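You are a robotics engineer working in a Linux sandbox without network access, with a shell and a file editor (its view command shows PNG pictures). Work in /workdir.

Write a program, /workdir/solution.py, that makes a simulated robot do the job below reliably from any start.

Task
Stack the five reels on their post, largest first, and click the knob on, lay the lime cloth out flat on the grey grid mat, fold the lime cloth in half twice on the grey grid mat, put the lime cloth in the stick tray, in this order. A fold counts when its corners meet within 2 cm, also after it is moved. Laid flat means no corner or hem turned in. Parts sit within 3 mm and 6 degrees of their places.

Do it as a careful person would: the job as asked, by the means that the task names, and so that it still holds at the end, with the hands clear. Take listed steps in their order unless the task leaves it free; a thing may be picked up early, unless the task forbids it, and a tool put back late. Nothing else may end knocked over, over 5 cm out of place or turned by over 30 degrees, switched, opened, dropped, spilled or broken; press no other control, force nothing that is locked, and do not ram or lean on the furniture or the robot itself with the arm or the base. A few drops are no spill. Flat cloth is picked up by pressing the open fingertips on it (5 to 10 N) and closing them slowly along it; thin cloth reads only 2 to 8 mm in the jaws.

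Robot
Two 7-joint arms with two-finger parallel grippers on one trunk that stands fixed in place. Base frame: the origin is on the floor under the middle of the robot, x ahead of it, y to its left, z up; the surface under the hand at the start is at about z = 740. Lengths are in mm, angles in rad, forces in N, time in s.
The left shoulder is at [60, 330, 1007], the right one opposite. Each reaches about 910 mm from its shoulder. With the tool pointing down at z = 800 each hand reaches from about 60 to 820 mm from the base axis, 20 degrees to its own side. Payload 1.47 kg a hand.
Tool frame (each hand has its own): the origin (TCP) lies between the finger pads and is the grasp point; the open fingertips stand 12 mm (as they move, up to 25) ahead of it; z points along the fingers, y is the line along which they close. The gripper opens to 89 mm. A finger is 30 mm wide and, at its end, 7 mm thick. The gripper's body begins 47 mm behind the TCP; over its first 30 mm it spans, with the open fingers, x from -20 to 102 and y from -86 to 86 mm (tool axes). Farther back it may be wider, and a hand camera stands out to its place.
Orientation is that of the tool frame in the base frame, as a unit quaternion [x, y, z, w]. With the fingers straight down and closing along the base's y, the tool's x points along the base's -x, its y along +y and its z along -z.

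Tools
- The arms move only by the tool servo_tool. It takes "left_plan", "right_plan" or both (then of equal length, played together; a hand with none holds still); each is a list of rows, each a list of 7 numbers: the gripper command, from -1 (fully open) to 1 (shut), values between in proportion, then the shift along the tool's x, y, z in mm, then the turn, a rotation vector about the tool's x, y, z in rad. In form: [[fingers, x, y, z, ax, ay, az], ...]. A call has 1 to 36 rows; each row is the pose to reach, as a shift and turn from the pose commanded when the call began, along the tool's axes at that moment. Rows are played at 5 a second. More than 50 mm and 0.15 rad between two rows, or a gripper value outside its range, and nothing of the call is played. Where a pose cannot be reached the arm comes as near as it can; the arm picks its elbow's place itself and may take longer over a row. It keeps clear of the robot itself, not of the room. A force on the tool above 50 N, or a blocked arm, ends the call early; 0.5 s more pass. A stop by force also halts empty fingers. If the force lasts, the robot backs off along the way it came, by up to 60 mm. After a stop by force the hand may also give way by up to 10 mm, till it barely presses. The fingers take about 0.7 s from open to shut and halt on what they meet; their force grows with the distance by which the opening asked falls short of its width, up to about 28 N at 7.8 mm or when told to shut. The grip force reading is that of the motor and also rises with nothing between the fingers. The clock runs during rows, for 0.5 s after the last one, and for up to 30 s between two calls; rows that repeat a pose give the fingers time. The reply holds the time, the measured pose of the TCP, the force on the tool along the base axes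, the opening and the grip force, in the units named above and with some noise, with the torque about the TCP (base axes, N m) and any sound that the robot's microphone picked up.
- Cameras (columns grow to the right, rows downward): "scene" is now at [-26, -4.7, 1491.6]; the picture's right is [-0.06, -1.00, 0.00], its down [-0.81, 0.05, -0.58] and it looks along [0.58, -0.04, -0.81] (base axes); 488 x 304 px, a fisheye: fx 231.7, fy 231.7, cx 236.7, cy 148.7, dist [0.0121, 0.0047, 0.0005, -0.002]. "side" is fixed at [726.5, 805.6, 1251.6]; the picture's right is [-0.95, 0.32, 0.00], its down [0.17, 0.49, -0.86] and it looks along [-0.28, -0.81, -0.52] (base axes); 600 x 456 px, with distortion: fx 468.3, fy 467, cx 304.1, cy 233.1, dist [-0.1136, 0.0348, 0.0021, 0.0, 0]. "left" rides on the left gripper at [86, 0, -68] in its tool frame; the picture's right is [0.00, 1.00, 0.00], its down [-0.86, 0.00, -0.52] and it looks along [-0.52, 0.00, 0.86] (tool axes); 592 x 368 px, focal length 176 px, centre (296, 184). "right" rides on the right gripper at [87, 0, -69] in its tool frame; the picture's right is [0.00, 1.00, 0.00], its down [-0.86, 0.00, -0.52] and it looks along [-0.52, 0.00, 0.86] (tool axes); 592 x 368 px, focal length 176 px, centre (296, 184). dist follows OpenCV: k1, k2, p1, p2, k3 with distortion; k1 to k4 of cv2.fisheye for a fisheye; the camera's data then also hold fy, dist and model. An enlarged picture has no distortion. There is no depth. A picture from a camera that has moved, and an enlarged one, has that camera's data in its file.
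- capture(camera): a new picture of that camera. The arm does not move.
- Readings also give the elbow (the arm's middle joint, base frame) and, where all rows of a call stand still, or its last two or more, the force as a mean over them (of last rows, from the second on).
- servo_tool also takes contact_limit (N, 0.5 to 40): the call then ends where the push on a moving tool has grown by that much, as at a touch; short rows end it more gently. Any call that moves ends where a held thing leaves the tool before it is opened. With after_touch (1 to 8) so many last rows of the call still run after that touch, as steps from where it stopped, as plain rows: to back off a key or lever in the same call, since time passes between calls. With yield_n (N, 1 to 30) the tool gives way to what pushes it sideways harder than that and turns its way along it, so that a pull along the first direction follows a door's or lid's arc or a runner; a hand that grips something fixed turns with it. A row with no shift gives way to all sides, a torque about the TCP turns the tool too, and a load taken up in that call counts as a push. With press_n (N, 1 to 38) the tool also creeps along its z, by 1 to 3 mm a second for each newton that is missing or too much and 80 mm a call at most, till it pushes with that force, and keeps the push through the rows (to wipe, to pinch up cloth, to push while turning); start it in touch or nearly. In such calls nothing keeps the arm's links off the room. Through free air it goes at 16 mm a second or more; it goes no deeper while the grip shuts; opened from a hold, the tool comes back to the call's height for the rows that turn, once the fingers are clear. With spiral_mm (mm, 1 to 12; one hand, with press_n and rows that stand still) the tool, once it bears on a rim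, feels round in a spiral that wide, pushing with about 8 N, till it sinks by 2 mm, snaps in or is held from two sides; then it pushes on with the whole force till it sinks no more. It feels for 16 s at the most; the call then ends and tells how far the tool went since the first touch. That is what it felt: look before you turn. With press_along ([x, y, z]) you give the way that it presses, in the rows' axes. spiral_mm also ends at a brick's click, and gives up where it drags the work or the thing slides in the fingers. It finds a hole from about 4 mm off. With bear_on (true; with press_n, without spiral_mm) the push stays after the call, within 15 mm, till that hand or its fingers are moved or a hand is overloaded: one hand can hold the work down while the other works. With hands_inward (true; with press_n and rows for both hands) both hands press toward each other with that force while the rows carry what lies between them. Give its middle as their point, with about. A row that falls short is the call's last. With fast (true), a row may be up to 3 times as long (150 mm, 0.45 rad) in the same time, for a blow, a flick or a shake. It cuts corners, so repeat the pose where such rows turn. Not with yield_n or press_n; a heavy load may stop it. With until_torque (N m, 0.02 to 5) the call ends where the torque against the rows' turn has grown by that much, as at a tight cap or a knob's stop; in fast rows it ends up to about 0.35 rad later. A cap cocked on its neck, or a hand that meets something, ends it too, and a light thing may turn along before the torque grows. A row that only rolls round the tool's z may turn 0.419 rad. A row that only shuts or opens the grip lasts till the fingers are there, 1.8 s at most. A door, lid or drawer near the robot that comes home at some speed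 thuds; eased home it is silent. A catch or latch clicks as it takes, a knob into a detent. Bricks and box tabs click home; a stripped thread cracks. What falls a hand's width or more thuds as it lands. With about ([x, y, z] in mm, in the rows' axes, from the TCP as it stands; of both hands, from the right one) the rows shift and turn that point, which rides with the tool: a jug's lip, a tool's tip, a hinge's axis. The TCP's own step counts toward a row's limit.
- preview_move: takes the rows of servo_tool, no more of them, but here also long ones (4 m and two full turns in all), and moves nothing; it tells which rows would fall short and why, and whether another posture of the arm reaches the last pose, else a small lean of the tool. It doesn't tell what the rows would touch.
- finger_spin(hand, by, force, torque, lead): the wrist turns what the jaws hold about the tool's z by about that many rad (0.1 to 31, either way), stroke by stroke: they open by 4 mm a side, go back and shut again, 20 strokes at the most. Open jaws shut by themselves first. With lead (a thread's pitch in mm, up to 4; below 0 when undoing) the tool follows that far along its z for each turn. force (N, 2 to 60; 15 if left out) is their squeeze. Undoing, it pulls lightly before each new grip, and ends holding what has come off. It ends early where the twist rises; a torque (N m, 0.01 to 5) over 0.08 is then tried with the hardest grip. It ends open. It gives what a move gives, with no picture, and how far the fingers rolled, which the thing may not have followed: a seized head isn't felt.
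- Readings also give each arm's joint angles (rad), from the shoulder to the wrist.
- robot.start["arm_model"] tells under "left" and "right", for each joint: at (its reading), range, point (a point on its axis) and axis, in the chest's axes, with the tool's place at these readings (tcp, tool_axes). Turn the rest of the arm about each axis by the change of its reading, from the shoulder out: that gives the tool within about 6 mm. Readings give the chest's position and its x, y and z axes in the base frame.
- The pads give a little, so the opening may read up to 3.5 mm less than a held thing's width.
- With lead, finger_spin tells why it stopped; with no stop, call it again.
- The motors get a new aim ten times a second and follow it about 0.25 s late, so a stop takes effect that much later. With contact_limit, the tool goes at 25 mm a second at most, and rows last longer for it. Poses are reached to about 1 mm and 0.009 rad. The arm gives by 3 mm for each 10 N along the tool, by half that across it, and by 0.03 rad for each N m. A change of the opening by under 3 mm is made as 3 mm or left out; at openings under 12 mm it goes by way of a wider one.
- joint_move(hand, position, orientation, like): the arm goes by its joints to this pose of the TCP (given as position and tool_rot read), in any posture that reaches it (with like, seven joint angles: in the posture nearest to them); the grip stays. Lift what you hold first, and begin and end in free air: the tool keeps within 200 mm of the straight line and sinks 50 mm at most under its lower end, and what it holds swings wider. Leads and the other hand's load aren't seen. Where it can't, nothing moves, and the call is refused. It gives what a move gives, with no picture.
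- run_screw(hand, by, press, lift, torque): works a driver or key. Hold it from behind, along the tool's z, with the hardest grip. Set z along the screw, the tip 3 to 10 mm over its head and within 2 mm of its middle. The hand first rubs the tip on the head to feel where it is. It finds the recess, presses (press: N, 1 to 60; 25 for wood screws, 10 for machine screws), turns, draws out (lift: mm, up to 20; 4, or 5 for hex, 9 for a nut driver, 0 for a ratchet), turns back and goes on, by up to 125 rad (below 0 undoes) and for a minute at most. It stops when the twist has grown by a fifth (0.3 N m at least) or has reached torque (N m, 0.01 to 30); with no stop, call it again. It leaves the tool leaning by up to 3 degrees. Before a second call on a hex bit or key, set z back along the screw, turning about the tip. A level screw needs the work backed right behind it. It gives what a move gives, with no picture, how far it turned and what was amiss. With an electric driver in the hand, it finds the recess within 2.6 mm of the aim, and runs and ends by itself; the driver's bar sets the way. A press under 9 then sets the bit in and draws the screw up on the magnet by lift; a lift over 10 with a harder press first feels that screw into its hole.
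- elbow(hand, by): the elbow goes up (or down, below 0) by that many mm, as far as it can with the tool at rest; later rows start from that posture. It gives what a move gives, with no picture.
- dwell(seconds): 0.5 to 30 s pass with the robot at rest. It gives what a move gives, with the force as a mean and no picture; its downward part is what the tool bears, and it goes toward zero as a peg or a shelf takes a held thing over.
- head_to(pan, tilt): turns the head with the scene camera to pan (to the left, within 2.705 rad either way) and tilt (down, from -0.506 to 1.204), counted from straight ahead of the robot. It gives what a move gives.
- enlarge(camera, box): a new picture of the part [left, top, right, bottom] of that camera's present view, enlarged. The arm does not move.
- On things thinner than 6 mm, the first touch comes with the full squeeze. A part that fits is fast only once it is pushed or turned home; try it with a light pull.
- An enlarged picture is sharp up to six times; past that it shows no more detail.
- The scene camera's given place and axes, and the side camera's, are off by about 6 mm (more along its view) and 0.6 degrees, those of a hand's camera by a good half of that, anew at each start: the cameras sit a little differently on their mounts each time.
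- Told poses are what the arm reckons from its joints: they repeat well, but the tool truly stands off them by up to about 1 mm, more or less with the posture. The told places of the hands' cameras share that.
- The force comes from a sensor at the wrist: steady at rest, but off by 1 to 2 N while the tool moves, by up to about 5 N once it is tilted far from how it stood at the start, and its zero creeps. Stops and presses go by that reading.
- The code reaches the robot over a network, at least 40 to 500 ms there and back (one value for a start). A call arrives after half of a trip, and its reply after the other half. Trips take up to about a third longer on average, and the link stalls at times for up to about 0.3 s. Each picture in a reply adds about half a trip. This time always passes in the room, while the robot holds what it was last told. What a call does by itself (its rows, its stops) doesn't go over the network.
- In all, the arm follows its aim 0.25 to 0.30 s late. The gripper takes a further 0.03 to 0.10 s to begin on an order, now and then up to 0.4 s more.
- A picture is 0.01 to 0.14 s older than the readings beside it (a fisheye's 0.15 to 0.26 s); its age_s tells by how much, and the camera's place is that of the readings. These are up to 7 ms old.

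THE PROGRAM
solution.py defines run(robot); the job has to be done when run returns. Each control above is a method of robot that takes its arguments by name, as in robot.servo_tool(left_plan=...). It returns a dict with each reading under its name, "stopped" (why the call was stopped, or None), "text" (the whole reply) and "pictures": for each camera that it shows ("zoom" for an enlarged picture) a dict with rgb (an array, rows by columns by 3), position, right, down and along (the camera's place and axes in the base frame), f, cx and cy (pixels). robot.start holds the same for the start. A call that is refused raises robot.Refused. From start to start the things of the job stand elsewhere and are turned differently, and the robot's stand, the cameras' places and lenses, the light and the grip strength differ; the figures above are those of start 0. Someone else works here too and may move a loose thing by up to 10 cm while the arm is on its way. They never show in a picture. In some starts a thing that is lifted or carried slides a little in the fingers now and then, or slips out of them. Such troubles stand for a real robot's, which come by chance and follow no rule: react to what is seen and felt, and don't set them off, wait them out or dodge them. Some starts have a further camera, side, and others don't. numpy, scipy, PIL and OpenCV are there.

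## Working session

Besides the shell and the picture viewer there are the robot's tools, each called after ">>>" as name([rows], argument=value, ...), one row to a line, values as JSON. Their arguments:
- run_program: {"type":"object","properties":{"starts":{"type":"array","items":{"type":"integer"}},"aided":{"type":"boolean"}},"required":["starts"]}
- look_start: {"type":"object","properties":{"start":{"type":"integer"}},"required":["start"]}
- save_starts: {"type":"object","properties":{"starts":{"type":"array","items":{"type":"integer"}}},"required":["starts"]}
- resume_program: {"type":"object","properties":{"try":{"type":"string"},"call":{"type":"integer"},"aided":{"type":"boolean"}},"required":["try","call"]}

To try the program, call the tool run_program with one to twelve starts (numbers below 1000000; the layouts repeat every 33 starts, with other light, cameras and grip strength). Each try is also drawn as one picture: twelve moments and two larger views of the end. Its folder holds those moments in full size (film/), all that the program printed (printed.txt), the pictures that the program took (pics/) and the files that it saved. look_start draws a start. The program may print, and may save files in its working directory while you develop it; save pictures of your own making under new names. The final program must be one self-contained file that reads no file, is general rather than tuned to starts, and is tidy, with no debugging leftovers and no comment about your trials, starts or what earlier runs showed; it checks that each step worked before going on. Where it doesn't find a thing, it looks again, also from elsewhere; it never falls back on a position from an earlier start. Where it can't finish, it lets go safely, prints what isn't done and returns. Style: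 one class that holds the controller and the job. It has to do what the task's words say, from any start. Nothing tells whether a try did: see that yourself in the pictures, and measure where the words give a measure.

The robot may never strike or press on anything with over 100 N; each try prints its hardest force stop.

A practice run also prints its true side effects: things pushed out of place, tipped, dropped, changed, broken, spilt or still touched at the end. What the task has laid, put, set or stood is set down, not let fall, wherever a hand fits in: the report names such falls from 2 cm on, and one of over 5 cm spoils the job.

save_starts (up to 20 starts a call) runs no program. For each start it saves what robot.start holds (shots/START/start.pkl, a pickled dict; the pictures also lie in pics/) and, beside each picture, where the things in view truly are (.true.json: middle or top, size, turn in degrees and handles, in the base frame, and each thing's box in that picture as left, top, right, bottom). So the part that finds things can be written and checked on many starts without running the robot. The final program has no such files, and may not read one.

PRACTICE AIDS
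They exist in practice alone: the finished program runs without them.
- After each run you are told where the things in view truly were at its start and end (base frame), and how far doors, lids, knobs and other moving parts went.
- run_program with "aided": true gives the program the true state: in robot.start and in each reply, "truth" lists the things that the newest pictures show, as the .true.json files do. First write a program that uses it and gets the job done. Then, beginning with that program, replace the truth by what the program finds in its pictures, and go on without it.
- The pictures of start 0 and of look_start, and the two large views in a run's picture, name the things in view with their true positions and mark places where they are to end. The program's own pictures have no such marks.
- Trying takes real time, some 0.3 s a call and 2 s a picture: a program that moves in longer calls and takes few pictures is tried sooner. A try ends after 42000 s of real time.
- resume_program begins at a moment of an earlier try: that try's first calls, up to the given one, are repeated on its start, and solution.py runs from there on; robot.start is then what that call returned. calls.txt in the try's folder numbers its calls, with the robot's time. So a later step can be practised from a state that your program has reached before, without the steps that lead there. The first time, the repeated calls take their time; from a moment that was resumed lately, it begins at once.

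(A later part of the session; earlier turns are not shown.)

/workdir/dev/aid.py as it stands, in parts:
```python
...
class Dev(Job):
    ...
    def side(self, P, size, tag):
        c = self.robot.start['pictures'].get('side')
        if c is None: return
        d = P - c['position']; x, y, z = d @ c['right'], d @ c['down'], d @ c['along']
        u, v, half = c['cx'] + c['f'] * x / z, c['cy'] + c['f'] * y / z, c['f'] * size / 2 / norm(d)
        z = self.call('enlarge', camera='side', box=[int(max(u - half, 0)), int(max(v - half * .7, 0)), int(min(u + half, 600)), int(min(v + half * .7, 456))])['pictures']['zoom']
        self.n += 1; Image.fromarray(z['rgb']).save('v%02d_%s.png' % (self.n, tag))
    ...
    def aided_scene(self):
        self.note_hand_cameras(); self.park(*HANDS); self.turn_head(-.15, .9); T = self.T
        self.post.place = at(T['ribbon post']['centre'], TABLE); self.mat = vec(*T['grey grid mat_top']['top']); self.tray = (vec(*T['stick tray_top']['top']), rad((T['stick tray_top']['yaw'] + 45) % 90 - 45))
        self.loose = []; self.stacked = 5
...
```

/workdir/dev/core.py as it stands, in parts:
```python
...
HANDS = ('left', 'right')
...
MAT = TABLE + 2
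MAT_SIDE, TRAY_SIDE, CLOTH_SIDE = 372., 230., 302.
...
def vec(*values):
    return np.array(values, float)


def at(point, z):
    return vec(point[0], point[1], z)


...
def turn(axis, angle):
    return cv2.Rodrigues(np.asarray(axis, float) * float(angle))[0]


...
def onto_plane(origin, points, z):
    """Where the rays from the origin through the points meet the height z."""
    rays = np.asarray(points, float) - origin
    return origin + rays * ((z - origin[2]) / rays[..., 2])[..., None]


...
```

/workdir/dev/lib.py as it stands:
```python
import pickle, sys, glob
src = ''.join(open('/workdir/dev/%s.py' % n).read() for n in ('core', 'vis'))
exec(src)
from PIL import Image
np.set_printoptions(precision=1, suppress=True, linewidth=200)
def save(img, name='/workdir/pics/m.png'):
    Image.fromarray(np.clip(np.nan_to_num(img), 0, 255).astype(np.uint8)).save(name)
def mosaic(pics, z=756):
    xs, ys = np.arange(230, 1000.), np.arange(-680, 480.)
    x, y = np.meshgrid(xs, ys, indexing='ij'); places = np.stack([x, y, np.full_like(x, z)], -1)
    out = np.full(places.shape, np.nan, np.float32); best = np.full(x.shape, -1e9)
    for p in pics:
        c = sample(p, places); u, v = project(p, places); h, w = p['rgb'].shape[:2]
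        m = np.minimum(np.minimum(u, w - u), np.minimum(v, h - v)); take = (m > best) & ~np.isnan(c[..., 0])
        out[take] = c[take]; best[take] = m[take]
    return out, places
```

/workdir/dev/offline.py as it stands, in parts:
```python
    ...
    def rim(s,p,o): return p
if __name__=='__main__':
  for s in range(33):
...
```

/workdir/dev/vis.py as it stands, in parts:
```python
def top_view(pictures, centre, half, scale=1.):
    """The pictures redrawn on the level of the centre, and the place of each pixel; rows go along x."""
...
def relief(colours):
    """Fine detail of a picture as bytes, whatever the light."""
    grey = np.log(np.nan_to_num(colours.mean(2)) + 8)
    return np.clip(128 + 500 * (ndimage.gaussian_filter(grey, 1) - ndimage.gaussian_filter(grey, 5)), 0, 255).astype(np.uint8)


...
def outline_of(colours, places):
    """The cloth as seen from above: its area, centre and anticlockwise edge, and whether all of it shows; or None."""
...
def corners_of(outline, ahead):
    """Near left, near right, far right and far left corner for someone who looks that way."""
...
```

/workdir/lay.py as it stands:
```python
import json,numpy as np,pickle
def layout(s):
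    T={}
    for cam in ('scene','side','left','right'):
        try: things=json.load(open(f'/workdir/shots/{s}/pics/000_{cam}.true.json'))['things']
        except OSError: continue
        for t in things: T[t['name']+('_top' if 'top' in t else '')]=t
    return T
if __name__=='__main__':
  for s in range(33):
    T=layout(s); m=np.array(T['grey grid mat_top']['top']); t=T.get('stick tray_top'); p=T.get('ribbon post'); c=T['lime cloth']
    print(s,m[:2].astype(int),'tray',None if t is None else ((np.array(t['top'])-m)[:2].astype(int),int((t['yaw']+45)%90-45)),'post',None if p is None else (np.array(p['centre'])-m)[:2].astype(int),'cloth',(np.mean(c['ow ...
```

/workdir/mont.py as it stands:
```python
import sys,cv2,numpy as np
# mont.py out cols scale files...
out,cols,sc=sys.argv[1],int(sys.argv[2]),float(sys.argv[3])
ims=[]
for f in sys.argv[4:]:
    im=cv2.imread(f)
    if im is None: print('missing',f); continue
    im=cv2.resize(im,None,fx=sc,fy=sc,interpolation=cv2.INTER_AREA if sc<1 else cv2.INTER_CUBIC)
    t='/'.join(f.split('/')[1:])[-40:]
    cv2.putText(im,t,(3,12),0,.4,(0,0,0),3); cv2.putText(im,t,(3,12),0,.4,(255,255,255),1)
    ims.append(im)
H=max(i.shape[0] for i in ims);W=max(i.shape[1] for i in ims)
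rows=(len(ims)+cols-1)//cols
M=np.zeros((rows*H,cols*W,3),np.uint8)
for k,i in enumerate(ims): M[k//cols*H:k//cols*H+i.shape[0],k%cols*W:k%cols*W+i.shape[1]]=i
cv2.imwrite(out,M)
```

>>> run_program(starts=[43,47,60,38,45,50], aided=true)

```text
start 43: the program ran to its end; ended at 638 s after 418 calls; force stops 0; side effects: none; picture: runs/063_start43/film.png
truly, at the start (base frame, mm): ribbon post middle [490.0, 196.0, 794.0], turned -90.0 degrees; purple satin reel middle [881.0, -187.0, 748.0], turned -14.0 degrees; orange satin reel middle [434.0, 331.0, 748.0], turned 137.0 degrees; red satin reel middle [532.0, -321.0, 748.0], turned -98.0 degrees; teal satin reel middle [381.0, 236.0, 748.0], turned -52.0 degrees; pink satin reel middle [328.0, -296.0, 748.0], turned 3.0 degrees; post knob middle [612.0, -310.0, 750.0], turned 136.0 degrees; lime cloth middle [673.0, -8.0, 742.0], its own corners [[465.0, 67.0, 743.0], [594.0, -199.0, 743.0], [870.0, -81.0, 741.0], [741.0, 178.0, 762.0]], 100% lying open; grey grid mat top [635.0, -55.0, 742.0], turned 90.0 degrees; stick tray top [695.0, 291.0, 744.0], turned -86.0 degrees
truly, at the end (base frame, mm): ribbon post middle [492.0, 198.0, 794.0], turned -90.0 degrees; purple satin reel middle [493.0, 198.0, 764.0], turned 21.0 degrees; orange satin reel middle [493.0, 198.0, 780.0], turned 130.0 degrees; red satin reel middle [493.0, 198.0, 796.0], turned -50.0 degrees; teal satin reel middle [492.0, 197.0, 812.0], turned -62.0 degrees; pink satin reel middle [492.0, 197.0, 828.0], turned 47.0 degrees; post knob middle [492.0, 198.0, 847.0], turned -173.0 degrees; lime cloth middle [627.0, -43.0, 743.0], its own corners [[470.0, 112.0, 743.0], [475.0, -185.0, 743.0], [776.0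, -192.0, 743.0], [767.0, 107.0, 749.0]], 100% lying open; grey grid mat top [635.0, -55.0, 742.0], turned 90.0 degrees; stick tray top [695.0, 291.0, 744.0], turned -86.0 degrees; brown shipping carton right bottom flap middle [412.0, 785.0, 745.0], turned to -0.0 degrees (shut 90.0, open 0.0); red tape gun middle [466.0, 594.0, 769.0], turned 10.0 degrees; brown shipping carton back bottom flap middle [408.0, 820.0, 752.0], turned to 0.0 degrees (shut 90.0, open 0.0)
truly, parts that move: brown shipping carton right bottom flap turns from 90 (shut) to 0 (open) degrees: -0 at the start, -0 to -0 on the way, -0 at the end; brown shipping carton back bottom flap turns from 90 (shut) to 0 (open) degrees: 0 at the start, 0 to 0 on the way, 0 at the end
8 gap 424 
pull [('left', array([479.,  58.]), array([478.,  79.])), ('right', array([ 768., -126.]), array([ 768., -153.]))]
cloth 294 [300 299 302 301] yaw 6 [-8 13] open 1.00 top 750 gap 431 
pull [('left', array([735.,  97.]), array([747., 101.])), ('right', array([ 515., -174.]), array([ 499., -175.]))]
cloth 292 [300 296 298 299] yaw 3 [-6 23] open 0.98 top 749 gap 424 
pull [('left', array([498.,  85.]), array([488.,  90.])), ('right', array([ 757., -145.]), array([ 758., -164.]))]
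cloth 293 [302 298 299 302] yaw 1 [-9 16] open 0.99 top 753 gap 432 
pull [('left', array([744.,  90.]), array([752.,  96.])), ('right', array([ 506., -161.]), array([ 494., -170.]))]
cloth 291 [297 296 298 298] yaw 1 [-8 20] open 0.99 top 749 gap 422 
pull [('left', array([501.,  88.]), array([491.,  93.])), ('right', array([ 750., -153.]), array([ 755., -167.]))]
cloth 293 [301 296 301 301] yaw -0 [-8 14] open 1.00 top 752 gap 432 
pull [('left', array([749.,  86.]), array([754.,  95.])), ('right', array([ 504., -159.]), array([ 492., -169.]))]
cloth 291 [299 295 297 299] yaw 0 [-9 17] open 0.98 top 749 gap 424 
pull [('left', array([500.,  85.]), array([491.,  93.])), ('right', array([ 747., -156.]), array([ 755., -167.]))]
cloth 293 [301 297 301 302] yaw -0 [-10  14] open 1.00 top 752 gap 431 
pull [('left', array([746.,  86.]), array([754.,  95.])), ('right', array([ 501., -159.]), array([ 492., -169.]))]
cloth 291 [299 297 297 298] yaw -1 [-5 22] open 0.98 top 749 gap 423 
pull [('left', array([506.,  92.]), array([492.,  94.])), ('right', array([ 750., -153.]), array([ 754., -168.]))]
cloth 292 [301 296 301 301] yaw -1 [-7 14] open 1.00 top 754 gap 431 
pull [('left', array([749.,  85.]), array([754.,  94.])), ('right', array([ 503., -158.]), array([ 492., -168.]))]
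cloth 291 [299 296 297 298] yaw -0 [-6 21] open 0.97 top 749 gap 424 
pull [('left', array([503.,  89.]), array([491.,  94.])), ('right', array([ 749., -153.]), array([ 755., -168.]))]
cloth 293 [301 296 303 302] yaw -0 [-7 13] open 1.00 top 753 gap 431 
pull [('left', array([749.,  86.]), array([754.,  95.])), ('right', array([ 503., -160.]), array([ 492., -169.]))]
cloth 291 [300 295 297 300] yaw 0 [-9 18] open 0.99 top 749 gap 424 
pull [('left', array([500.,  87.]), array([491.,  93.])), ('right', array([ 746., -156.]), array([ 755., -167.]))]
ERR [('lay_out', 1166), ('lay_out', 1028)]
Stopped: the cloth does not come to lie flat. Not done: lay the cloth out flat, fold it twice, put it in the tray.

start 47: the program ran to its end; ended at 830 s after 421 calls; force stops 0; side effects: none; picture: runs/063_start47/film.png
truly, at the start (base frame, mm): ribbon post middle [432.0, -61.0, 794.0], turned 46.0 degrees; purple satin reel middle [720.0, -356.0, 748.0], turned 94.0 degrees; orange satin reel middle [491.0, 296.0, 748.0], turned 160.0 degrees; red satin reel middle [445.0, -195.0, 748.0], turned 22.0 degrees; teal satin reel middle [407.0, 168.0, 748.0], turned -23.0 degrees; pink satin reel middle [396.0, -300.0, 748.0], turned -150.0 degrees; post knob middle [638.0, -350.0, 750.0], turned -24.0 degrees; lime cloth middle [672.0, -57.0, 754.0], its own corners [[574.0, 27.0, 743.0], [590.0, -185.0, 743.0], [780.0, -125.0, 743.0], [717.0, 66.0, 743.0]], 45% lying open; grey grid mat top [685.0, -55.0, 742.0], turned 90.0 degrees; stick tray top [715.0, 250.0, 745.0], turned -80.0 degrees; stick tray middle [715.0, 250.0, 753.0], turned -80.0 degrees
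truly, at the end (base frame, mm): ribbon post middle [435.0, -58.0, 794.0], turned 46.0 degrees; purple satin reel middle [436.0, -57.0, 764.0], turned 131.0 degrees; orange satin reel middle [436.0, -57.0, 780.0], turned 136.0 degrees; red satin reel middle [436.0, -58.0, 796.0], turned 35.0 degrees; teal satin reel middle [436.0, -57.0, 812.0], turned -47.0 degrees; pink satin reel middle [436.0, -57.0, 828.0], turned -137.0 degrees; post knob middle [435.0, -58.0, 848.0], turned 13.0 degrees; lime cloth middle [678.0, -32.0, 743.0], its own corners [[525.0, 112.0, 743.0], [526.0, -179.0, 743.0], [818.0, -176.0, 743.0], [821.0, 122.0, 743.0]], 95% lying open; grey grid mat top [685.0, -55.0, 742.0], turned 90.0 degrees; stick tray top [715.0, 250.0, 745.0], turned -80.0 degrees; brown shipping carton right bottom flap middle [462.0, 785.0, 745.0], turned to -0.0 degrees (shut 90.0, open 0.0); brown shipping carton back bottom flap middle [458.0, 820.0, 752.0], turned to 0.0 degrees (shut 90.0, open 0.0)
truly, parts that move: brown shipping carton right bottom flap turns from 90 (shut) to 0 (open) degrees: -0 at the start, -0 to -0 on the way, -0 at the end; brown shipping carton back bottom flap turns from 90 (shut) to 0 (open) degrees: 0 at the start, 0 to 0 on the way, 0 at the end
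op 758 gap 403 
pull [('left', array([752.,  98.]), array([796., 103.])), ('right', array([ 565., -152.]), array([ 552., -177.]))]
cloth 288 [297 290 294 296] yaw 5 [-5 24] open 0.95 top 749 gap 422 
pull [('left', array([552.,  82.]), array([538.,  89.])), ('right', array([ 808., -141.]), array([ 810., -163.]))]
cloth 287 [295 294 296 299] yaw 1 [-9 14] open 0.96 top 756 gap 429 
pull [('left', array([788.,  86.]), array([802.,  97.])), ('right', array([ 561., -160.]), array([ 546., -171.]))]
cloth 289 [299 292 295 297] yaw 1 [-9 21] open 0.98 top 748 gap 424 
pull [('left', array([549.,  85.]), array([541.,  92.])), ('right', array([ 798., -150.]), array([ 807., -166.]))]
cloth 291 [297 295 300 300] yaw 0 [-9 13] open 0.98 top 754 gap 430 
pull [('left', array([794.,  84.]), array([804.,  95.])), ('right', array([ 555., -159.]), array([ 544., -169.]))]
cloth 290 [299 292 294 297] yaw 1 [-7 21] open 0.97 top 748 gap 422 
pull [('left', array([552.,  86.]), array([541.,  93.])), ('right', array([ 800., -151.]), array([ 807., -167.]))]
cloth 289 [296 293 298 298] yaw 0 [-9 13] open 0.98 top 755 gap 429 
pull [('left', array([794.,  82.]), array([805.,  95.])), ('right', array([ 555., -157.]), array([ 543., -169.]))]
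cloth 288 [298 291 293 296] yaw 0 [-7 21] open 0.96 top 748 gap 424 
pull [('left', array([555.,  86.]), array([542.,  93.])), ('right', array([ 797., -151.]), array([ 806., -167.]))]
cloth 289 [296 293 298 298] yaw -0 [-8 13] open 0.98 top 755 gap 429 
pull [('left', array([795.,  82.]), array([805.,  94.])), ('right', array([ 555., -156.]), array([ 543., -168.]))]
cloth 288 [299 291 294 295] yaw 0 [-7 22] open 0.95 top 748 gap 421 
pull [('left', array([555.,  89.]), array([542.,  94.])), ('right', array([ 799., -151.]), array([ 806., -168.]))]
cloth 288 [295 291 299 299] yaw -0 [-8 13] open 0.96 top 755 gap 430 
pull [('left', array([795.,  80.]), array([805.,  94.])), ('right', array([ 555., -155.]), array([ 543., -168.]))]
cloth 289 [299 290 295 297] yaw 0 [-6 22] open 0.96 top 748 gap 420 
pull [('left', array([555.,  89.]), array([542.,  94.])), ('right', array([ 799., -152.]), array([ 806., -168.]))]
cloth 288 [295 291 299 299] yaw -0 [-8 13] open 0.96 top 755 gap 429 
pull [('left', array([795.,  81.]), array([805.,  94.])), ('right', array([ 555., -156.]), array([ 543., -168.]))]
ERR [('lay_out', 1166), ('lay_out', 1028)]
Stopped: the cloth does not come to lie flat. Not done: lay the cloth out flat, fold it twice, put it in the tray.

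start 60: the program ran to its end; ended at 740 s after 436 calls; force stops 0; side effects: none; picture: runs/063_start60/film.png
truly, at the start (base frame, mm): ribbon post middle [396.0, -38.0, 794.0], turned -177.0 degrees; purple satin reel middle [541.0, -501.0, 748.0], turned 142.0 degrees; orange satin reel middle [464.0, 53.0, 748.0], turned 159.0 degrees; red satin reel middle [727.0, -457.0, 748.0], turned -161.0 degrees; teal satin reel middle [432.0, 162.0, 748.0], turned 38.0 degrees; pink satin reel middle [394.0, -276.0, 748.0], turned -139.0 degrees; post knob middle [580.0, -425.0, 750.0], turned 94.0 degrees; lime cloth middle [622.0, -207.0, 754.0], its own corners [[525.0, -123.0, 743.0], [541.0, -335.0, 743.0], [730.0, -275.0, 743.0], [668.0, -84.0, 743.0]], 45% lying open; grey grid mat top [635.0, -205.0, 742.0], turned 90.0 degrees; stick tray top [657.0, 69.0, 745.0], turned 162.0 degrees; stick tray middle [657.0, 69.0, 753.0], turned 162.0 degrees
truly, at the end (base frame, mm): ribbon post middle [396.0, -37.0, 794.0], turned -177.0 degrees; purple satin reel middle [397.0, -37.0, 764.0], turned -141.0 degrees; orange satin reel middle [396.0, -38.0, 780.0], turned 141.0 degrees; red satin reel middle [396.0, -38.0, 796.0], turned -104.0 degrees; teal satin reel middle [396.0, -38.0, 812.0], turned 18.0 degrees; pink satin reel middle [396.0, -38.0, 828.0], turned -126.0 degrees; post knob middle [396.0, -37.0, 847.0], turned 154.0 degrees; lime cloth middle [624.0, -182.0, 743.0], its own corners [[466.0, -35.0, 743.0], [477.0, -332.0, 743.0], [770.0, -326.0, 743.0], [760.0, -35.0, 753.0]], 98% lying open; grey grid mat top [635.0, -205.0, 742.0], turned 90.0 degrees; stick tray top [673.0, 100.0, 745.0], turned 171.0 degrees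; brown shipping carton back bottom flap middle [408.0, 670.0, 752.0], turned to 0.0 degrees (shut 90.0, open 0.0); brown shipping carton right bottom flap middle [412.0, 635.0, 745.0], turned to -0.0 degrees (shut 90.0, open 0.0); brown shipping carton back wall middle [502.0, 670.0, 752.0], turned to 178.0 degrees (shut 90.0, open 0.0); brown shipping carton front bottom flap middle [408.0, 840.0, 742.0], turned to 0.0 degrees (shut 90.0, open 0.0)
truly, parts that move: brown shipping carton back bottom flap turns from 90 (shut) to 0 (open) degrees: 0 at the start, 0 to 0 on the way, 0 at the end; brown shipping carton right bottom flap turns from 90 (shut) to 0 (open) degrees: -0 at the start, -0 to -0 on the way, -0 at the end; brown shipping carton back wall turns from 90 (shut) to 0 (open) degrees: 178 at the start, 178 to 178 on the way, 178 at the end; brown shipping carton front bottom flap turns from 90 (shut) to 0 (open) degrees: 0 at the start, 0 to 0 on the way, 0 at the end; brown shipping carton left bottom flap turns from 90 (shut) to 0 (open) degrees: 0 at the start, 0 to 0 on the way, 0 at the end; brown shipping carton right wall turns from 90 (shut) to 0 (open) degrees: 2 at the start, 2 to 2 on the way, 2 at the end
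8., -92.]), array([747., -50.])), ('right', array([ 510., -305.]), array([ 503., -330.]))]
cloth 285 [297 290 293 290] yaw 3 [-3 27] open 0.94 top 756 gap 405 
pull [('left', array([506., -67.]), array([489., -63.])), ('right', array([ 759., -290.]), array([ 761., -317.]))]
cloth 287 [296 292 293 300] yaw 1 [-5 14] open 0.94 top 753 gap 429 
pull [('left', array([742., -69.]), array([754., -57.])), ('right', array([ 515., -311.]), array([ 496., -323.]))]
cloth 286 [293 290 291 296] yaw -0 [-3 26] open 0.94 top 753 gap 411 
pull [('left', array([512., -63.]), array([493., -59.])), ('right', array([ 750., -300.]), array([ 757., -321.]))]
cloth 288 [300 297 291 298] yaw -1 [-12  22] open 0.96 top 753 gap 429 
pull [('left', array([741., -66.]), array([756., -58.])), ('right', array([ 507., -303.]), array([ 494., -322.]))]
cloth 287 [296 291 294 300] yaw -1 [-5 23] open 0.94 top 753 gap 414 
pull [('left', array([511., -63.]), array([494., -59.])), ('right', array([ 748., -305.]), array([ 756., -321.]))]
cloth 289 [300 297 296 296] yaw -1 [-12  19] open 0.96 top 753 gap 429 
pull [('left', array([744., -70.]), array([756., -59.])), ('right', array([ 505., -305.]), array([ 494., -321.]))]
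cloth 288 [296 292 295 299] yaw 1 [-5 24] open 0.95 top 753 gap 412 
pull [('left', array([508., -62.]), array([494., -59.])), ('right', array([ 750., -304.]), array([ 756., -321.]))]
cloth 288 [297 290 300 300] yaw -1 [-7 14] open 0.96 top 753 gap 429 
pull [('left', array([746., -73.]), array([757., -59.])), ('right', array([ 506., -307.]), array([ 493., -321.]))]
cloth 288 [297 291 295 301] yaw 0 [-6 22] open 0.95 top 753 gap 415 
pull [('left', array([509., -64.]), array([494., -59.])), ('right', array([ 748., -306.]), array([ 756., -321.]))]
REFUSED left [509. -64. 918.]
cloth 290 [300 296 297 298] yaw -2 [-10  16] open 0.97 top 753 gap 429 
pull [('left', array([745., -72.]), array([757., -59.])), ('right', array([ 505., -307.]), array([ 493., -321.]))]
cloth 294 [301 296 300 303] yaw 0 [-6 24] open 0.99 top 753 gap 419 
pull [('left', array([753., -57.]), array([756., -58.])), ('right', array([ 505., -307.]), array([ 494., -322.]))]
cloth 289 [297 293 295 300] yaw -0 [-6 23] open 0.95 top 753 gap 414 
pull [('left', array([507., -64.]), array([493., -59.])), ('right', array([ 750., -304.]), array([ 757., -321.]))]
ERR [('lay_out', 1166), ('lay_out', 1028)]
Stopped: the cloth does not come to lie flat. Not done: lay the cloth out flat, fold it twice, put it in the tray.

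start 38: the program ran to its end; ended at 464 s after 252 calls; force stops 0; side effects: none; picture: runs/063_start38/film.png
truly, at the start (base frame, mm): ribbon post middle [408.0, 219.0, 794.0], turned 77.0 degrees; purple satin reel middle [378.0, -79.0, 748.0], turned 126.0 degrees; orange satin reel middle [379.0, 120.0, 748.0], turned 167.0 degrees; red satin reel middle [580.0, -288.0, 748.0], turned 105.0 degrees; teal satin reel middle [470.0, 330.0, 748.0], turned 160.0 degrees; pink satin reel middle [663.0, -311.0, 748.0], turned -3.0 degrees; post knob middle [464.0, -327.0, 750.0], turned -172.0 degrees; lime cloth middle [646.0, -68.0, 742.0], its own corners [[439.0, 11.0, 743.0], [563.0, -264.0, 741.0], [842.0, -146.0, 742.0], [719.0, 130.0, 745.0]], 100% lying open; grey grid mat top [635.0, -55.0, 742.0], turned 90.0 degrees; stick tray top [662.0, 279.0, 744.0], turned -95.0 degrees; stick tray middle [662.0, 279.0, 752.0], turned -95.0 degrees
truly, at the end (base frame, mm): ribbon post middle [415.0, 219.0, 794.0], turned 75.0 degrees; purple satin reel middle [415.0, 219.0, 764.0], turned -168.0 degrees; orange satin reel middle [415.0, 219.0, 780.0], turned 161.0 degrees; red satin reel middle [415.0, 219.0, 796.0], turned 161.0 degrees; teal satin reel middle [415.0, 219.0, 812.0], turned -176.0 degrees; pink satin reel middle [415.0, 219.0, 828.0], turned 36.0 degrees; post knob middle [415.0, 219.0, 847.0], turned -109.0 degrees; lime cloth middle [648.0, 277.0, 748.0], its own corners [[722.0, 191.0, 746.0], [730.0, 202.0, 745.0], [670.0, 173.0, 746.0], [721.0, 227.0, 746.0]], 31% lying open; grey grid mat top [635.0, -55.0, 742.0], turned 90.0 degrees; stick tray top [662.0, 279.0, 744.0], turned -95.0 degrees; brown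 shipping carton right bottom flap middle [412.0, 785.0, 745.0], turned to -0.0 degrees (shut 90.0, open 0.0); red tape gun middle [466.0, 594.0, 769.0], turned 10.0 degrees; brown shipping carton back bottom flap middle [408.0, 820.0, 752.0], turned to 0.0 degrees (shut 90.0, open 0.0)
truly, parts that move: brown shipping carton right bottom flap turns from 90 (shut) to 0 (open) degrees: -0 at the start, -0 to -0 on the way, -0 at the end; brown shipping carton back bottom flap turns from 90 (shut) to 0 (open) degrees: 0 at the start, 0 to 0 on the way, 0 at the end; brown shipping carton right top flap turns from 90 (shut) to 0 (open) degrees: -0 at the start, -0 to -0 on the way, -0 at the end
kno l-60/30 r389 0.55 held 0.57 [ 0.2 -0.8  0. ] rod 0.68 [-0.2 -1. ] gap 1.8 p14 None 847.9 p26 None 843.9 p38 None 843.6 seat 0.45 [ 6.  -2.8]
lay at call 181
cloth 300 [306 300 302 303] yaw 23 [ 11 -14] open 1.00 top 745 gap 433 
cloth 299 [305 300 302 304] yaw 1 [-15  20] open 1.00 top 745 gap 431 
F1 [[81, 199], [82, 163], [101, -104], [49, -137]]
pack 162 [162 149 161 170] yaw 0 [ 20 -55] open 0.31 top 768 gap 68 [[-15, -36], [-15, -1], [-57, -37]]
stowed 160 [148 154 169 150] yaw -11 [-15 -11] open 0.31 top 771 gap 74 [[-8, -11], [-9, 25], [-60, -29]]

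start 45: the program ran to its end; ended at 420 s after 256 calls; force stops 0; side effects: none; picture: runs/063_start45/film.png
truly, at the start (base frame, mm): ribbon post middle [369.0, 263.0, 794.0], turned -114.0 degrees; purple satin reel middle [910.0, -261.0, 748.0], turned 47.0 degrees; orange satin reel middle [368.0, 33.0, 748.0], turned 105.0 degrees; red satin reel middle [574.0, -346.0, 748.0], turned 5.0 degrees; teal satin reel middle [465.0, 340.0, 748.0], turned 55.0 degrees; pink satin reel middle [588.0, -447.0, 748.0], turned -36.0 degrees; post knob middle [501.0, -345.0, 750.0], turned 178.0 degrees; lime cloth middle [661.0, -49.0, 742.0], its own corners [[448.0, 12.0, 743.0], [596.0, -252.0, 742.0], [862.0, -110.0, 741.0], [716.0, 154.0, 745.0]], 100% lying open; grey grid mat top [635.0, -55.0, 742.0], turned 90.0 degrees; stick tray top [674.0, 273.0, 744.0], turned -92.0 degrees; stick tray middle [674.0, 273.0, 752.0], turned -92.0 degrees; red tape gun middle [466.0, 594.0, 769.0], turned 10.0 degrees
truly, at the end (base frame, mm): ribbon post middle [371.0, 262.0, 794.0], turned -114.0 degrees; purple satin reel middle [371.0, 262.0, 764.0], turned 113.0 degrees; orange satin reel middle [371.0, 263.0, 780.0], turned 117.0 degrees; red satin reel middle [371.0, 263.0, 796.0], turned 67.0 degrees; teal satin reel middle [371.0, 263.0, 812.0], turned 42.0 degrees; pink satin reel middle [371.0, 262.0, 828.0], turned 38.0 degrees; post knob middle [371.0, 262.0, 848.0], turned -85.0 degrees; lime cloth middle [670.0, 269.0, 748.0], its own corners [[745.0, 198.0, 748.0], [741.0, 196.0, 745.0], [741.0, 193.0, 745.0], [735.0, 199.0, 747.0]], 28% lying open; grey grid mat top [635.0, -55.0, 742.0], turned 90.0 degrees; stick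 tray top [674.0, 273.0, 744.0], turned -92.0 degrees; brown shipping carton right bottom flap middle [412.0, 785.0, 745.0], turned to -0.0 degrees (shut 90.0, open 0.0); red tape gun middle [466.0, 594.0, 769.0], turned 10.0 degrees; brown shipping carton back bottom flap middle [408.0, 820.0, 752.0], turned to 0.0 degrees (shut 90.0, open 0.0)
truly, parts that move: brown shipping carton right bottom flap turns from 90 (shut) to 0 (open) degrees: -0 at the start, -0 to -0 on the way, -0 at the end; brown shipping carton back bottom flap turns from 90 (shut) to 0 (open) degrees: 0 at the start, 0 to 0 on the way, 0 at the end; brown shipping carton right top flap turns from 90 (shut) to 0 (open) degrees: -0 at the start, -0 to -0 on the way, -0 at the end
kno l-60/30 r402 0.60 held 0.51 [0.5 1.5 0. ] rod 0.69 [ 0.2 -0.2] gap 2.2 p14 None 846.2 p26 None 843.6 p38 None 842.9 seat 0.42 [ 3.5 -1.5]
lay at call 183
cloth 299 [306 301 302 303] yaw 28 [26  5] open 1.00 top 745 gap 432 
cloth 299 [304 300 302 303] yaw 1 [-16  17] open 1.00 top 745 gap 431 
F1 [[79, 189], [77, 183], [86, -114], [86, -118]]
pack 152 [166 145 153 152] yaw -1 [ 11 -48] open 0.26 top 773 gap 9 [[2, -9], [-2, -2], [-1, -5]]
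stowed 149 [148 150 152 148] yaw 0 [-5 -4] open 0.28 top 767 gap 10 [[4, 2], [-6, 3], [0, -3]]

start 50: the program ran to its end; ended at 481 s after 276 calls; force stops 0; side effects: none; picture: runs/063_start50/film.png
truly, at the start (base frame, mm): ribbon post middle [361.0, -120.0, 794.0], turned 106.0 degrees; purple satin reel middle [393.0, -262.0, 748.0], turned -172.0 degrees; orange satin reel middle [491.0, 93.0, 748.0], turned 95.0 degrees; red satin reel middle [664.0, -470.0, 748.0], turned -99.0 degrees; teal satin reel middle [390.0, 224.0, 748.0], turned 98.0 degrees; pink satin reel middle [461.0, -257.0, 748.0], turned 70.0 degrees; post knob middle [433.0, -359.0, 750.0], turned 24.0 degrees; lime cloth middle [677.0, -177.0, 742.0], its own corners [[498.0, -45.0, 743.0], [545.0, -344.0, 743.0], [846.0, -303.0, 743.0], [799.0, -5.0, 745.0]], 100% lying open; grey grid mat top [685.0, -205.0, 742.0], turned 90.0 degrees; stick tray top [738.0, 141.0, 744.0], turned -85.0 degrees
truly, at the end (base frame, mm): ribbon post middle [362.0, -120.0, 794.0], turned 106.0 degrees; purple satin reel middle [361.0, -120.0, 764.0], turned 175.0 degrees; orange satin reel middle [362.0, -121.0, 780.0], turned 68.0 degrees; red satin reel middle [362.0, -121.0, 796.0], turned -24.0 degrees; teal satin reel middle [361.0, -121.0, 812.0], turned 49.0 degrees; pink satin reel middle [362.0, -120.0, 828.0], turned 74.0 degrees; post knob middle [362.0, -120.0, 847.0], turned 12.0 degrees; lime cloth middle [738.0, 138.0, 748.0], its own corners [[824.0, 79.0, 748.0], [823.0, 80.0, 745.0], [823.0, 78.0, 746.0], [812.0, 78.0, 747.0]], 27% lying open; grey grid mat top [685.0, -205.0, 742.0], turned 90.0 degrees; stick tray top [738.0, 141.0, 744.0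], turned -85.0 degrees; brown shipping carton back bottom flap middle [458.0, 670.0, 752.0], turned to 0.0 degrees (shut 90.0, open 0.0); brown shipping carton right bottom flap middle [462.0, 635.0, 745.0], turned to -0.0 degrees (shut 90.0, open 0.0)
truly, parts that move: brown shipping carton back bottom flap turns from 90 (shut) to 0 (open) degrees: 0 at the start, 0 to 0 on the way, 0 at the end; brown shipping carton right bottom flap turns from 90 (shut) to 0 (open) degrees: -0 at the start, -0 to -0 on the way, -0 at the end; brown shipping carton right top flap turns from 90 (shut) to 0 (open) degrees: -0 at the start, -0 to -0 on the way, -0 at the end; brown shipping carton back top flap turns from 90 (shut) to 0 (open) degrees: 0 at the start, 0 to 0 on the way, 0 at the end
REFUSED left [ 199.  629. 1040.]
  stop: servo_tool stopped in row 7 (right hand): the held thing left the tool; the commanded pose 
tea r60/30 r176 0.86 LOST teal reel
lay at call 205
cloth 299 [305 302 303 303] yaw 8 [-9 29] open 1.00 top 745 gap 433 
cloth 299 [302 302 302 303] yaw 0 [-15  19] open 1.00 top 745 gap 432 
F1 [[-28, 185], [-34, 181], [-22, -118], [-22, -120]]
pack 152 [165 144 154 153] yaw -1 [-100  -50] open 0.27 top 768 gap 8 [[2, -7], [-5, -3], [0, -3]]
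stowed 149 [143 149 149 150] yaw 10 [-4 -6] open 0.27 top 765 gap 12 [[1, -1], [-11, -2], [0, -2]]
```

```bash
cd /workdir && grep -h "lay at" runs/063_start{43,47,60}/printed.txt; python3 -c "
from lay import layout
print(layout(27)['stick tray_top'])"; python3 mont.py pics/m.png 4 .7 runs/063_start43/v0{1,2,3,4}_cloth.png runs/063_start47/v0{2,3,4,9}_cloth.png runs/063_start60/v0{2,3,4,9}_cloth.png runs/063_start38/v0*.png
```

```text
lay at call 181
lay at call 186
lay at call 200
{'name': 'stick tray', 'top': [657.0, 69.0, 745.0], 'size': [208.0, 208.0], 'yaw': 162.0}
```

View /workdir/pics/m.png

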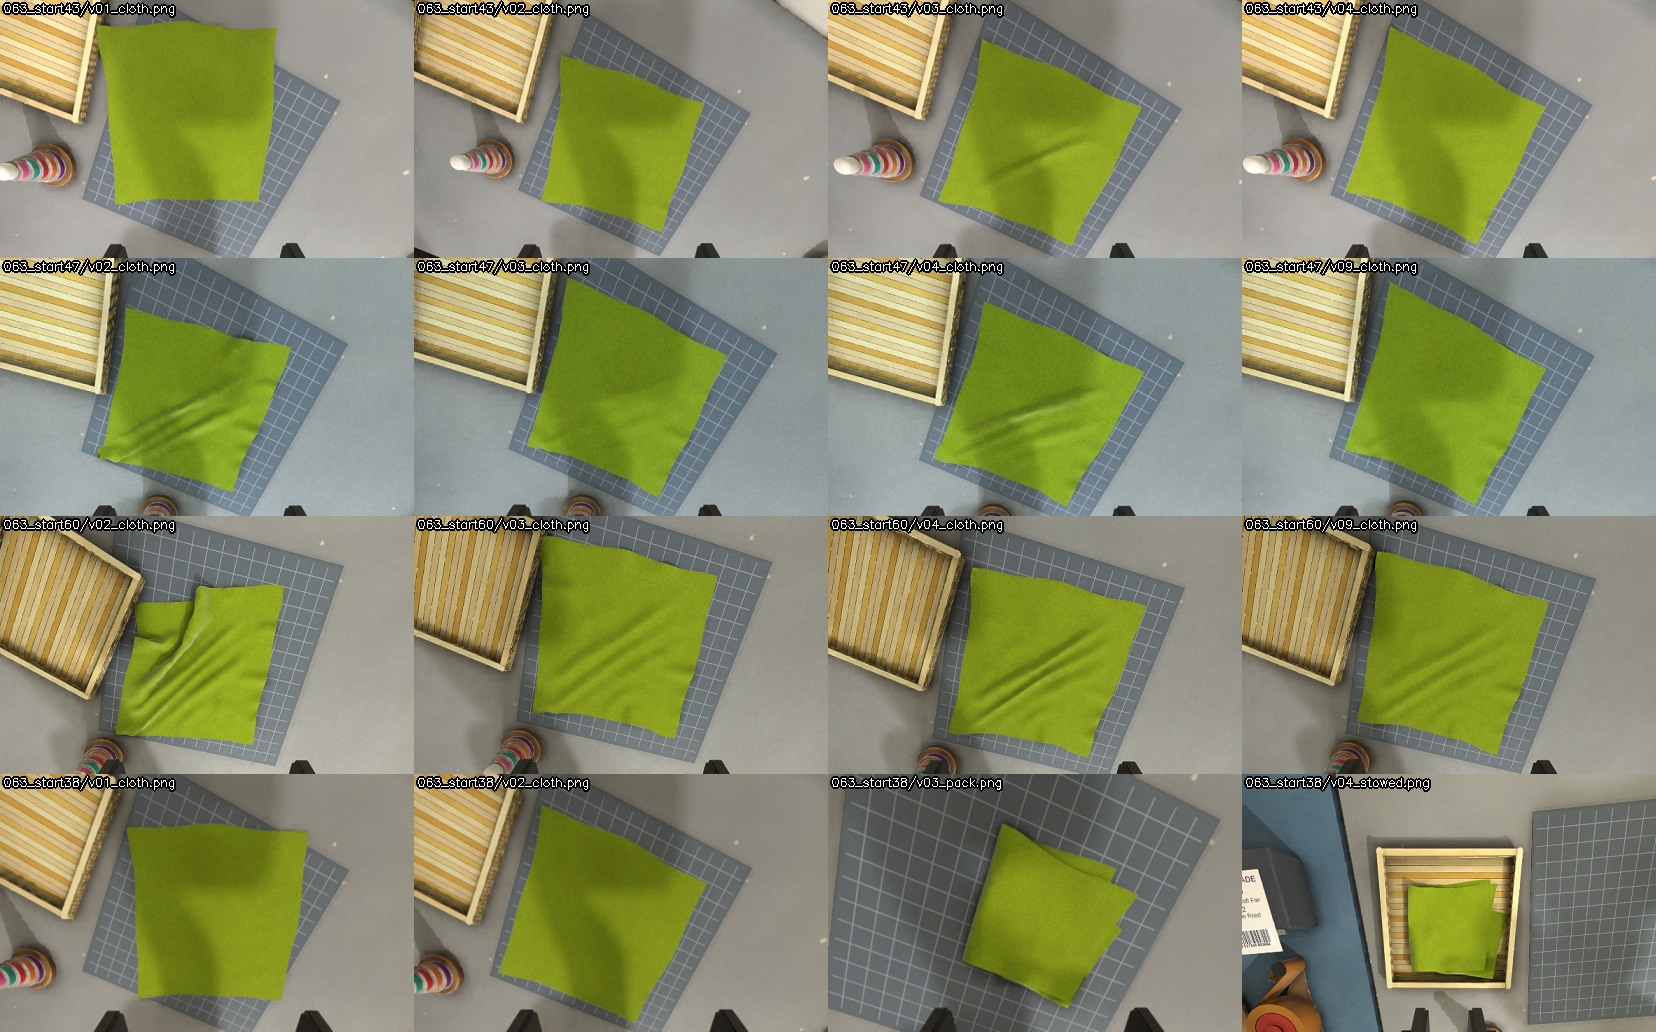

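```bash
cd /workdir; cat > /tmp/k.py <<'E'
exec(open('/workdir/dev/lib.py').read())
for r in ('063_start38','063_start45','063_start50','062_start36','062_start41','062_start44'):
    S=pickle.load(open(f'runs/{r}/shots.pkl','rb')); s=[s for s in S if s['tag']==230][1]
    o=outline_of(*top_view([s['pic']],at(s['at'],MAT+1),270)); C=np.array(s['T']['lime cloth']['own_corners'])
    print(r,(corners_of(o,X)-C)[:,:2].round(1).tolist())
E
python3 /tmp/k.py; sed -n 205,232p runs/063_start38/calls.txt | awk '{printf "%s %s %s | ", $1,$2,$4}'; ls runs/063_start38/film; ls runs/063_start38/pics | tail -8
```

```text
063_start38 [[6.5, 0.9], [6.4, 0.8], [6.4, -0.5], [7.2, 1.0]]
063_start45 [[-2.1, 0.6], [-2.0, 0.6], [-0.4, 0.5], [-1.7, 1.0]]
063_start50 [[-1.2, 0.1], [-0.4, 1.1], [-0.9, 0.9], [-0.3, 0.5]]
062_start36 [[-2.0, 0.0], [-2.0, 1.8], [-1.9, 2.4], [-2.2, 1.7]]
062_start41 [[-1.1, -0.1], [-2.2, 1.8], [-2.0, 0.5], [-0.8, -0.0]]
062_start44 [[1.5, -2.7], [0.9, -0.1], [0.8, -1.0], [0.8, -1.4]]
205 341.5 servo_tool | 206 343.1 servo_tool | 207 345.2 servo_tool | 208 348.8 joint_move | 209 350.5 servo_tool | 210 354.2 joint_move | 211 354.6 enlarge | 212 358.4 joint_move | 213 360.4 servo_tool | 214 364.6 joint_move | 215 367.5 servo_tool | 216 368.9 servo_tool | 217 370.4 servo_tool | 218 372.1 servo_tool | 219 379.1 servo_tool | 220 387.2 servo_tool | 221 391.7 servo_tool | 222 393.0 servo_tool | 223 394.9 servo_tool | 224 396.8 servo_tool | 225 400.2 joint_move | 226 400.5 capture | 227 408.8 servo_tool | 228 410.0 servo_tool | 229 411.9 servo_tool | 230 413.6 servo_tool | 231 415.5 servo_tool | 232 419.4 joint_move | 00_0s.png
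01_29s.png
02_58s.png
03_86s.png
04_109s.png
05_138s.png
06_165s.png
07_206s.png
08_256s.png
09_307s.png
10_387s.png
11_464s.png
263_scene.json
263_scene.png
273_zoom.json
273_zoom.png
277_zoom.json
277_zoom.png
290_zoom.json
290_zoom.png
```

```bash
cd /workdir && cat > /tmp/cal.py <<'E'
exec(open('/workdir/dev/lib.py').read())
CAM=np.array([[0,1,0],[-.856,0,-.517],[-.517,0,.856]]).T
def views_of(S,hand):
    V=[s for s in S[:18] if s['cam']==hand and s['tag']==150]; out=[]
    for s in V:
        colours, places = top_view([s['pic']], at(s['at'], MAT), 150, 1.5)
        clear = ndimage.binary_erosion(colours.max(2) > .5 * np.nanmedian(colours), iterations=18)
        out.append((s['pic']['position'], s['pic']['axes']@CAM.T, relief(colours), clear, colours))
    return out,places,vec(*V[0]['T']['grey grid mat_top']['top'])
def cal(views,places,mat,show=False):
    on_mat, matches = np.abs(places - mat).max(2) < MAT_SIDE / 2 - 6, []
    for first, second in combinations(views, 2):
        starts = cv2.goodFeaturesToTrack(first[2], 150, .15, 12, mask=np.uint8(on_mat & first[3] & second[3]))
        if starts is not None:
            flow = dict(nextPts=None, winSize=(25, 25), maxLevel=2)
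            ends = cv2.calcOpticalFlowPyrLK(first[2], second[2], starts, **flow)[0]
            back = cv2.calcOpticalFlowPyrLK(second[2], first[2], ends, **flow)[0]
            good = (np.abs(back - starts).max((1, 2)) < .5) & (np.abs(ends - starts).max((1, 2)) < 24)
            matches.append([(*view[:2], places[0, 0] + pixels[good, 0] @ np.array([Y, X]) / 1.5) for view, pixels in ((first, starts), (second, ends))])
    def misfit(mount, scale):
        def place(position, tool, points):
            origin = position + tool @ mount[:3]
            return onto_plane(origin, origin + (points - position) @ turn(tool @ mount[3:], 1).T, MAT)
        gaps = np.concatenate([(place(*a) - place(*b))[:, :2] for a, b in matches])
        gaps /= np.sqrt(1 + (gaps ** 2).sum(1, keepdims=True) / scale ** 2)
        return np.r_[mount / np.repeat([6, .01], 3), gaps.ravel()]
    mount = np.zeros(6)
    for scale in (10, 2, .6):
        fit = least_squares(misfit, mount, x_scale=np.repeat([1, .003], 3), args=(scale,)); mount=fit.x
    return mount, [len(m[0][2]) for m in matches], np.median(np.abs(fit.fun))
if __name__=='__main__':
  for r in sorted(glob.glob('runs/06[23]_*')):
    S=pickle.load(open(r+'/shots.pkl','rb'))
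    for h in HANDS:
        v,p,m=views_of(S,h); mo,n,res=cal(v,p,m); print(r[5:],h[0],mo[:3],np.degrees(mo[3:]).round(2).tolist(),sum(n),min(n),'%.2f'%res)
        if '063_start38' in r and h=='right': save(np.vstack([np.hstack([x[4][::-2,::-2] for x in v]),np.hstack([np.repeat(x[2][::-2,::-2,None],3,2) for x in v])]))
E
python3 /tmp/cal.py
```

```text
062_start36 l [-0.4  2.3  5.2] [0.27, 0.1, -0.34] 165 8 0.16
062_start36 r [ 5.1  1.3 -0.2] [-0.49, -0.33, -0.19] 201 0 0.08Traceback (most recent call last):
  File "/tmp/cal.py", line 35, in <module>
    v,p,m=views_of(S,h); mo,n,res=cal(v,p,m); print(r[5:],h[0],mo[:3],np.degrees(mo[3:]).round(2).tolist(),sum(n),min(n),'%.2f'%res)
                                  ~~~^^^^^^^
  File "/tmp/cal.py", line 29, in cal
    fit = least_squares(misfit, mount, x_scale=np.repeat([1, .003], 3), args=(scale,)); mount=fit.x
    return func(*args, **kwargs)
    vector_fun = VectorFunction(
        fun_wrapped,
    ...<6 lines>...
        workers=workers
    )
    self._update_fun()
    ~~~~~~~~~~~~~~~~^^
    self.f = self.fun_wrapped(xp_copy(self.x))
             ~~~~~~~~~~~~~~~~^^^^^^^^^^^^^^^^^
    return np.atleast_1d(self.fun(x))
                         ~~~~~~~~^^^
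    return self.f(x, *self.args, **self.kwargs)
           ~~~~~~^^^^^^^^^^^^^^^^^^^^^^^^^^^^^^
  File "/tmp/cal.py", line 24, in misfit
    gaps = np.concatenate([(place(*a) - place(*b))[:, :2] for a, b in matches])
ValueError: need at least one array to concatenate
```

View /workdir/pics/m.png

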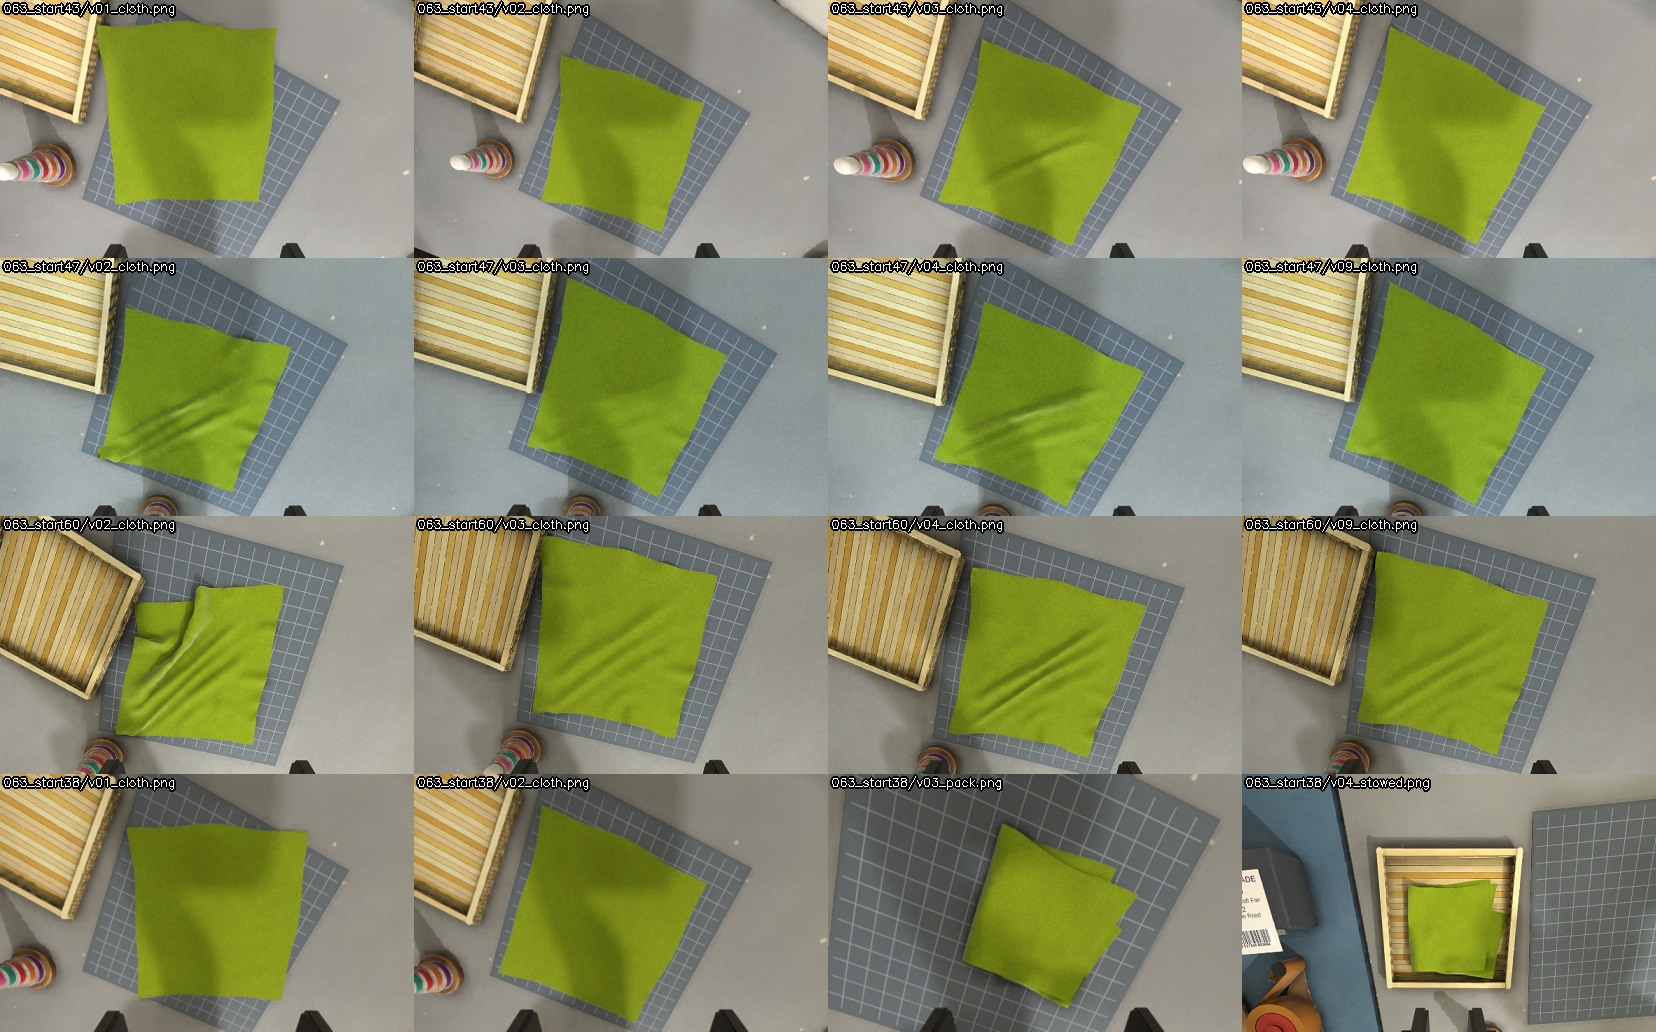

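```bash
cd /workdir && sed -i "s/sorted(glob.glob('runs\/06\[23\]_\*'))/sorted(glob.glob('runs\/063_*')+glob.glob('runs\/062_start4*'))/" /tmp/cal.py && python3 /tmp/cal.py 2>&1 | tail -20
```

```text
062_start41 l [ 0.1 -1.3 -1. ] [0.1, 0.2, -0.27] 469 26 0.12
062_start41 r [-2.7  1.8  1.8] [-0.33, -0.09, -0.1] 277 0 0.15
062_start44 l [ 4.  -1.6 -5.3] [-0.08, -0.17, 0.04] 505 28 0.08
062_start44 r [-1.4  1.7  0.3] [-0.03, -0.24, 0.31] 294 14 0.16
063_start38 l [-0.1  0.3  0.1] [0.33, 0.27, 0.18] 461 26 0.10
063_start38 r [-0.9 -1.1  2.7] [0.11, -0.27, 0.22] 111 0 0.14
063_start43 l [ 0.4 -0.2  1. ] [-0.04, -0.18, -0.18] 368 20 0.19
063_start43 r [ 5.5  1.6 -5.6] [-0.19, -0.32, 0.14] 595 5 0.21
063_start45 l [ 0.2 -2.6 -2.5] [0.15, -0.07, 0.05] 366 3 0.09
063_start45 r [-1.4 -3.1  0.7] [0.09, -0.15, -0.13] 415 2 0.09
063_start47 l [-0.2 -2.4 -1.2] [-0.25, -0.43, -0.17] 443 24 0.08
063_start47 r [0.6 2.8 2.2] [0.08, 0.05, 0.05] 667 36 0.09
063_start50 l [ 7.4  1.2 -4.7] [0.11, 0.06, -0.05] 95 0 0.09
063_start50 r [-1.2 -0.8  3.6] [0.2, -0.11, 0.09] 391 21 0.09
063_start60 l [-1.8 -3.7  1.9] [-0.36, 0.03, 0.12] 471 26 0.11
063_start60 r [ 0.2  0.7 -1.2] [0.17, 0.2, -0.35] 545 31 0.12
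```

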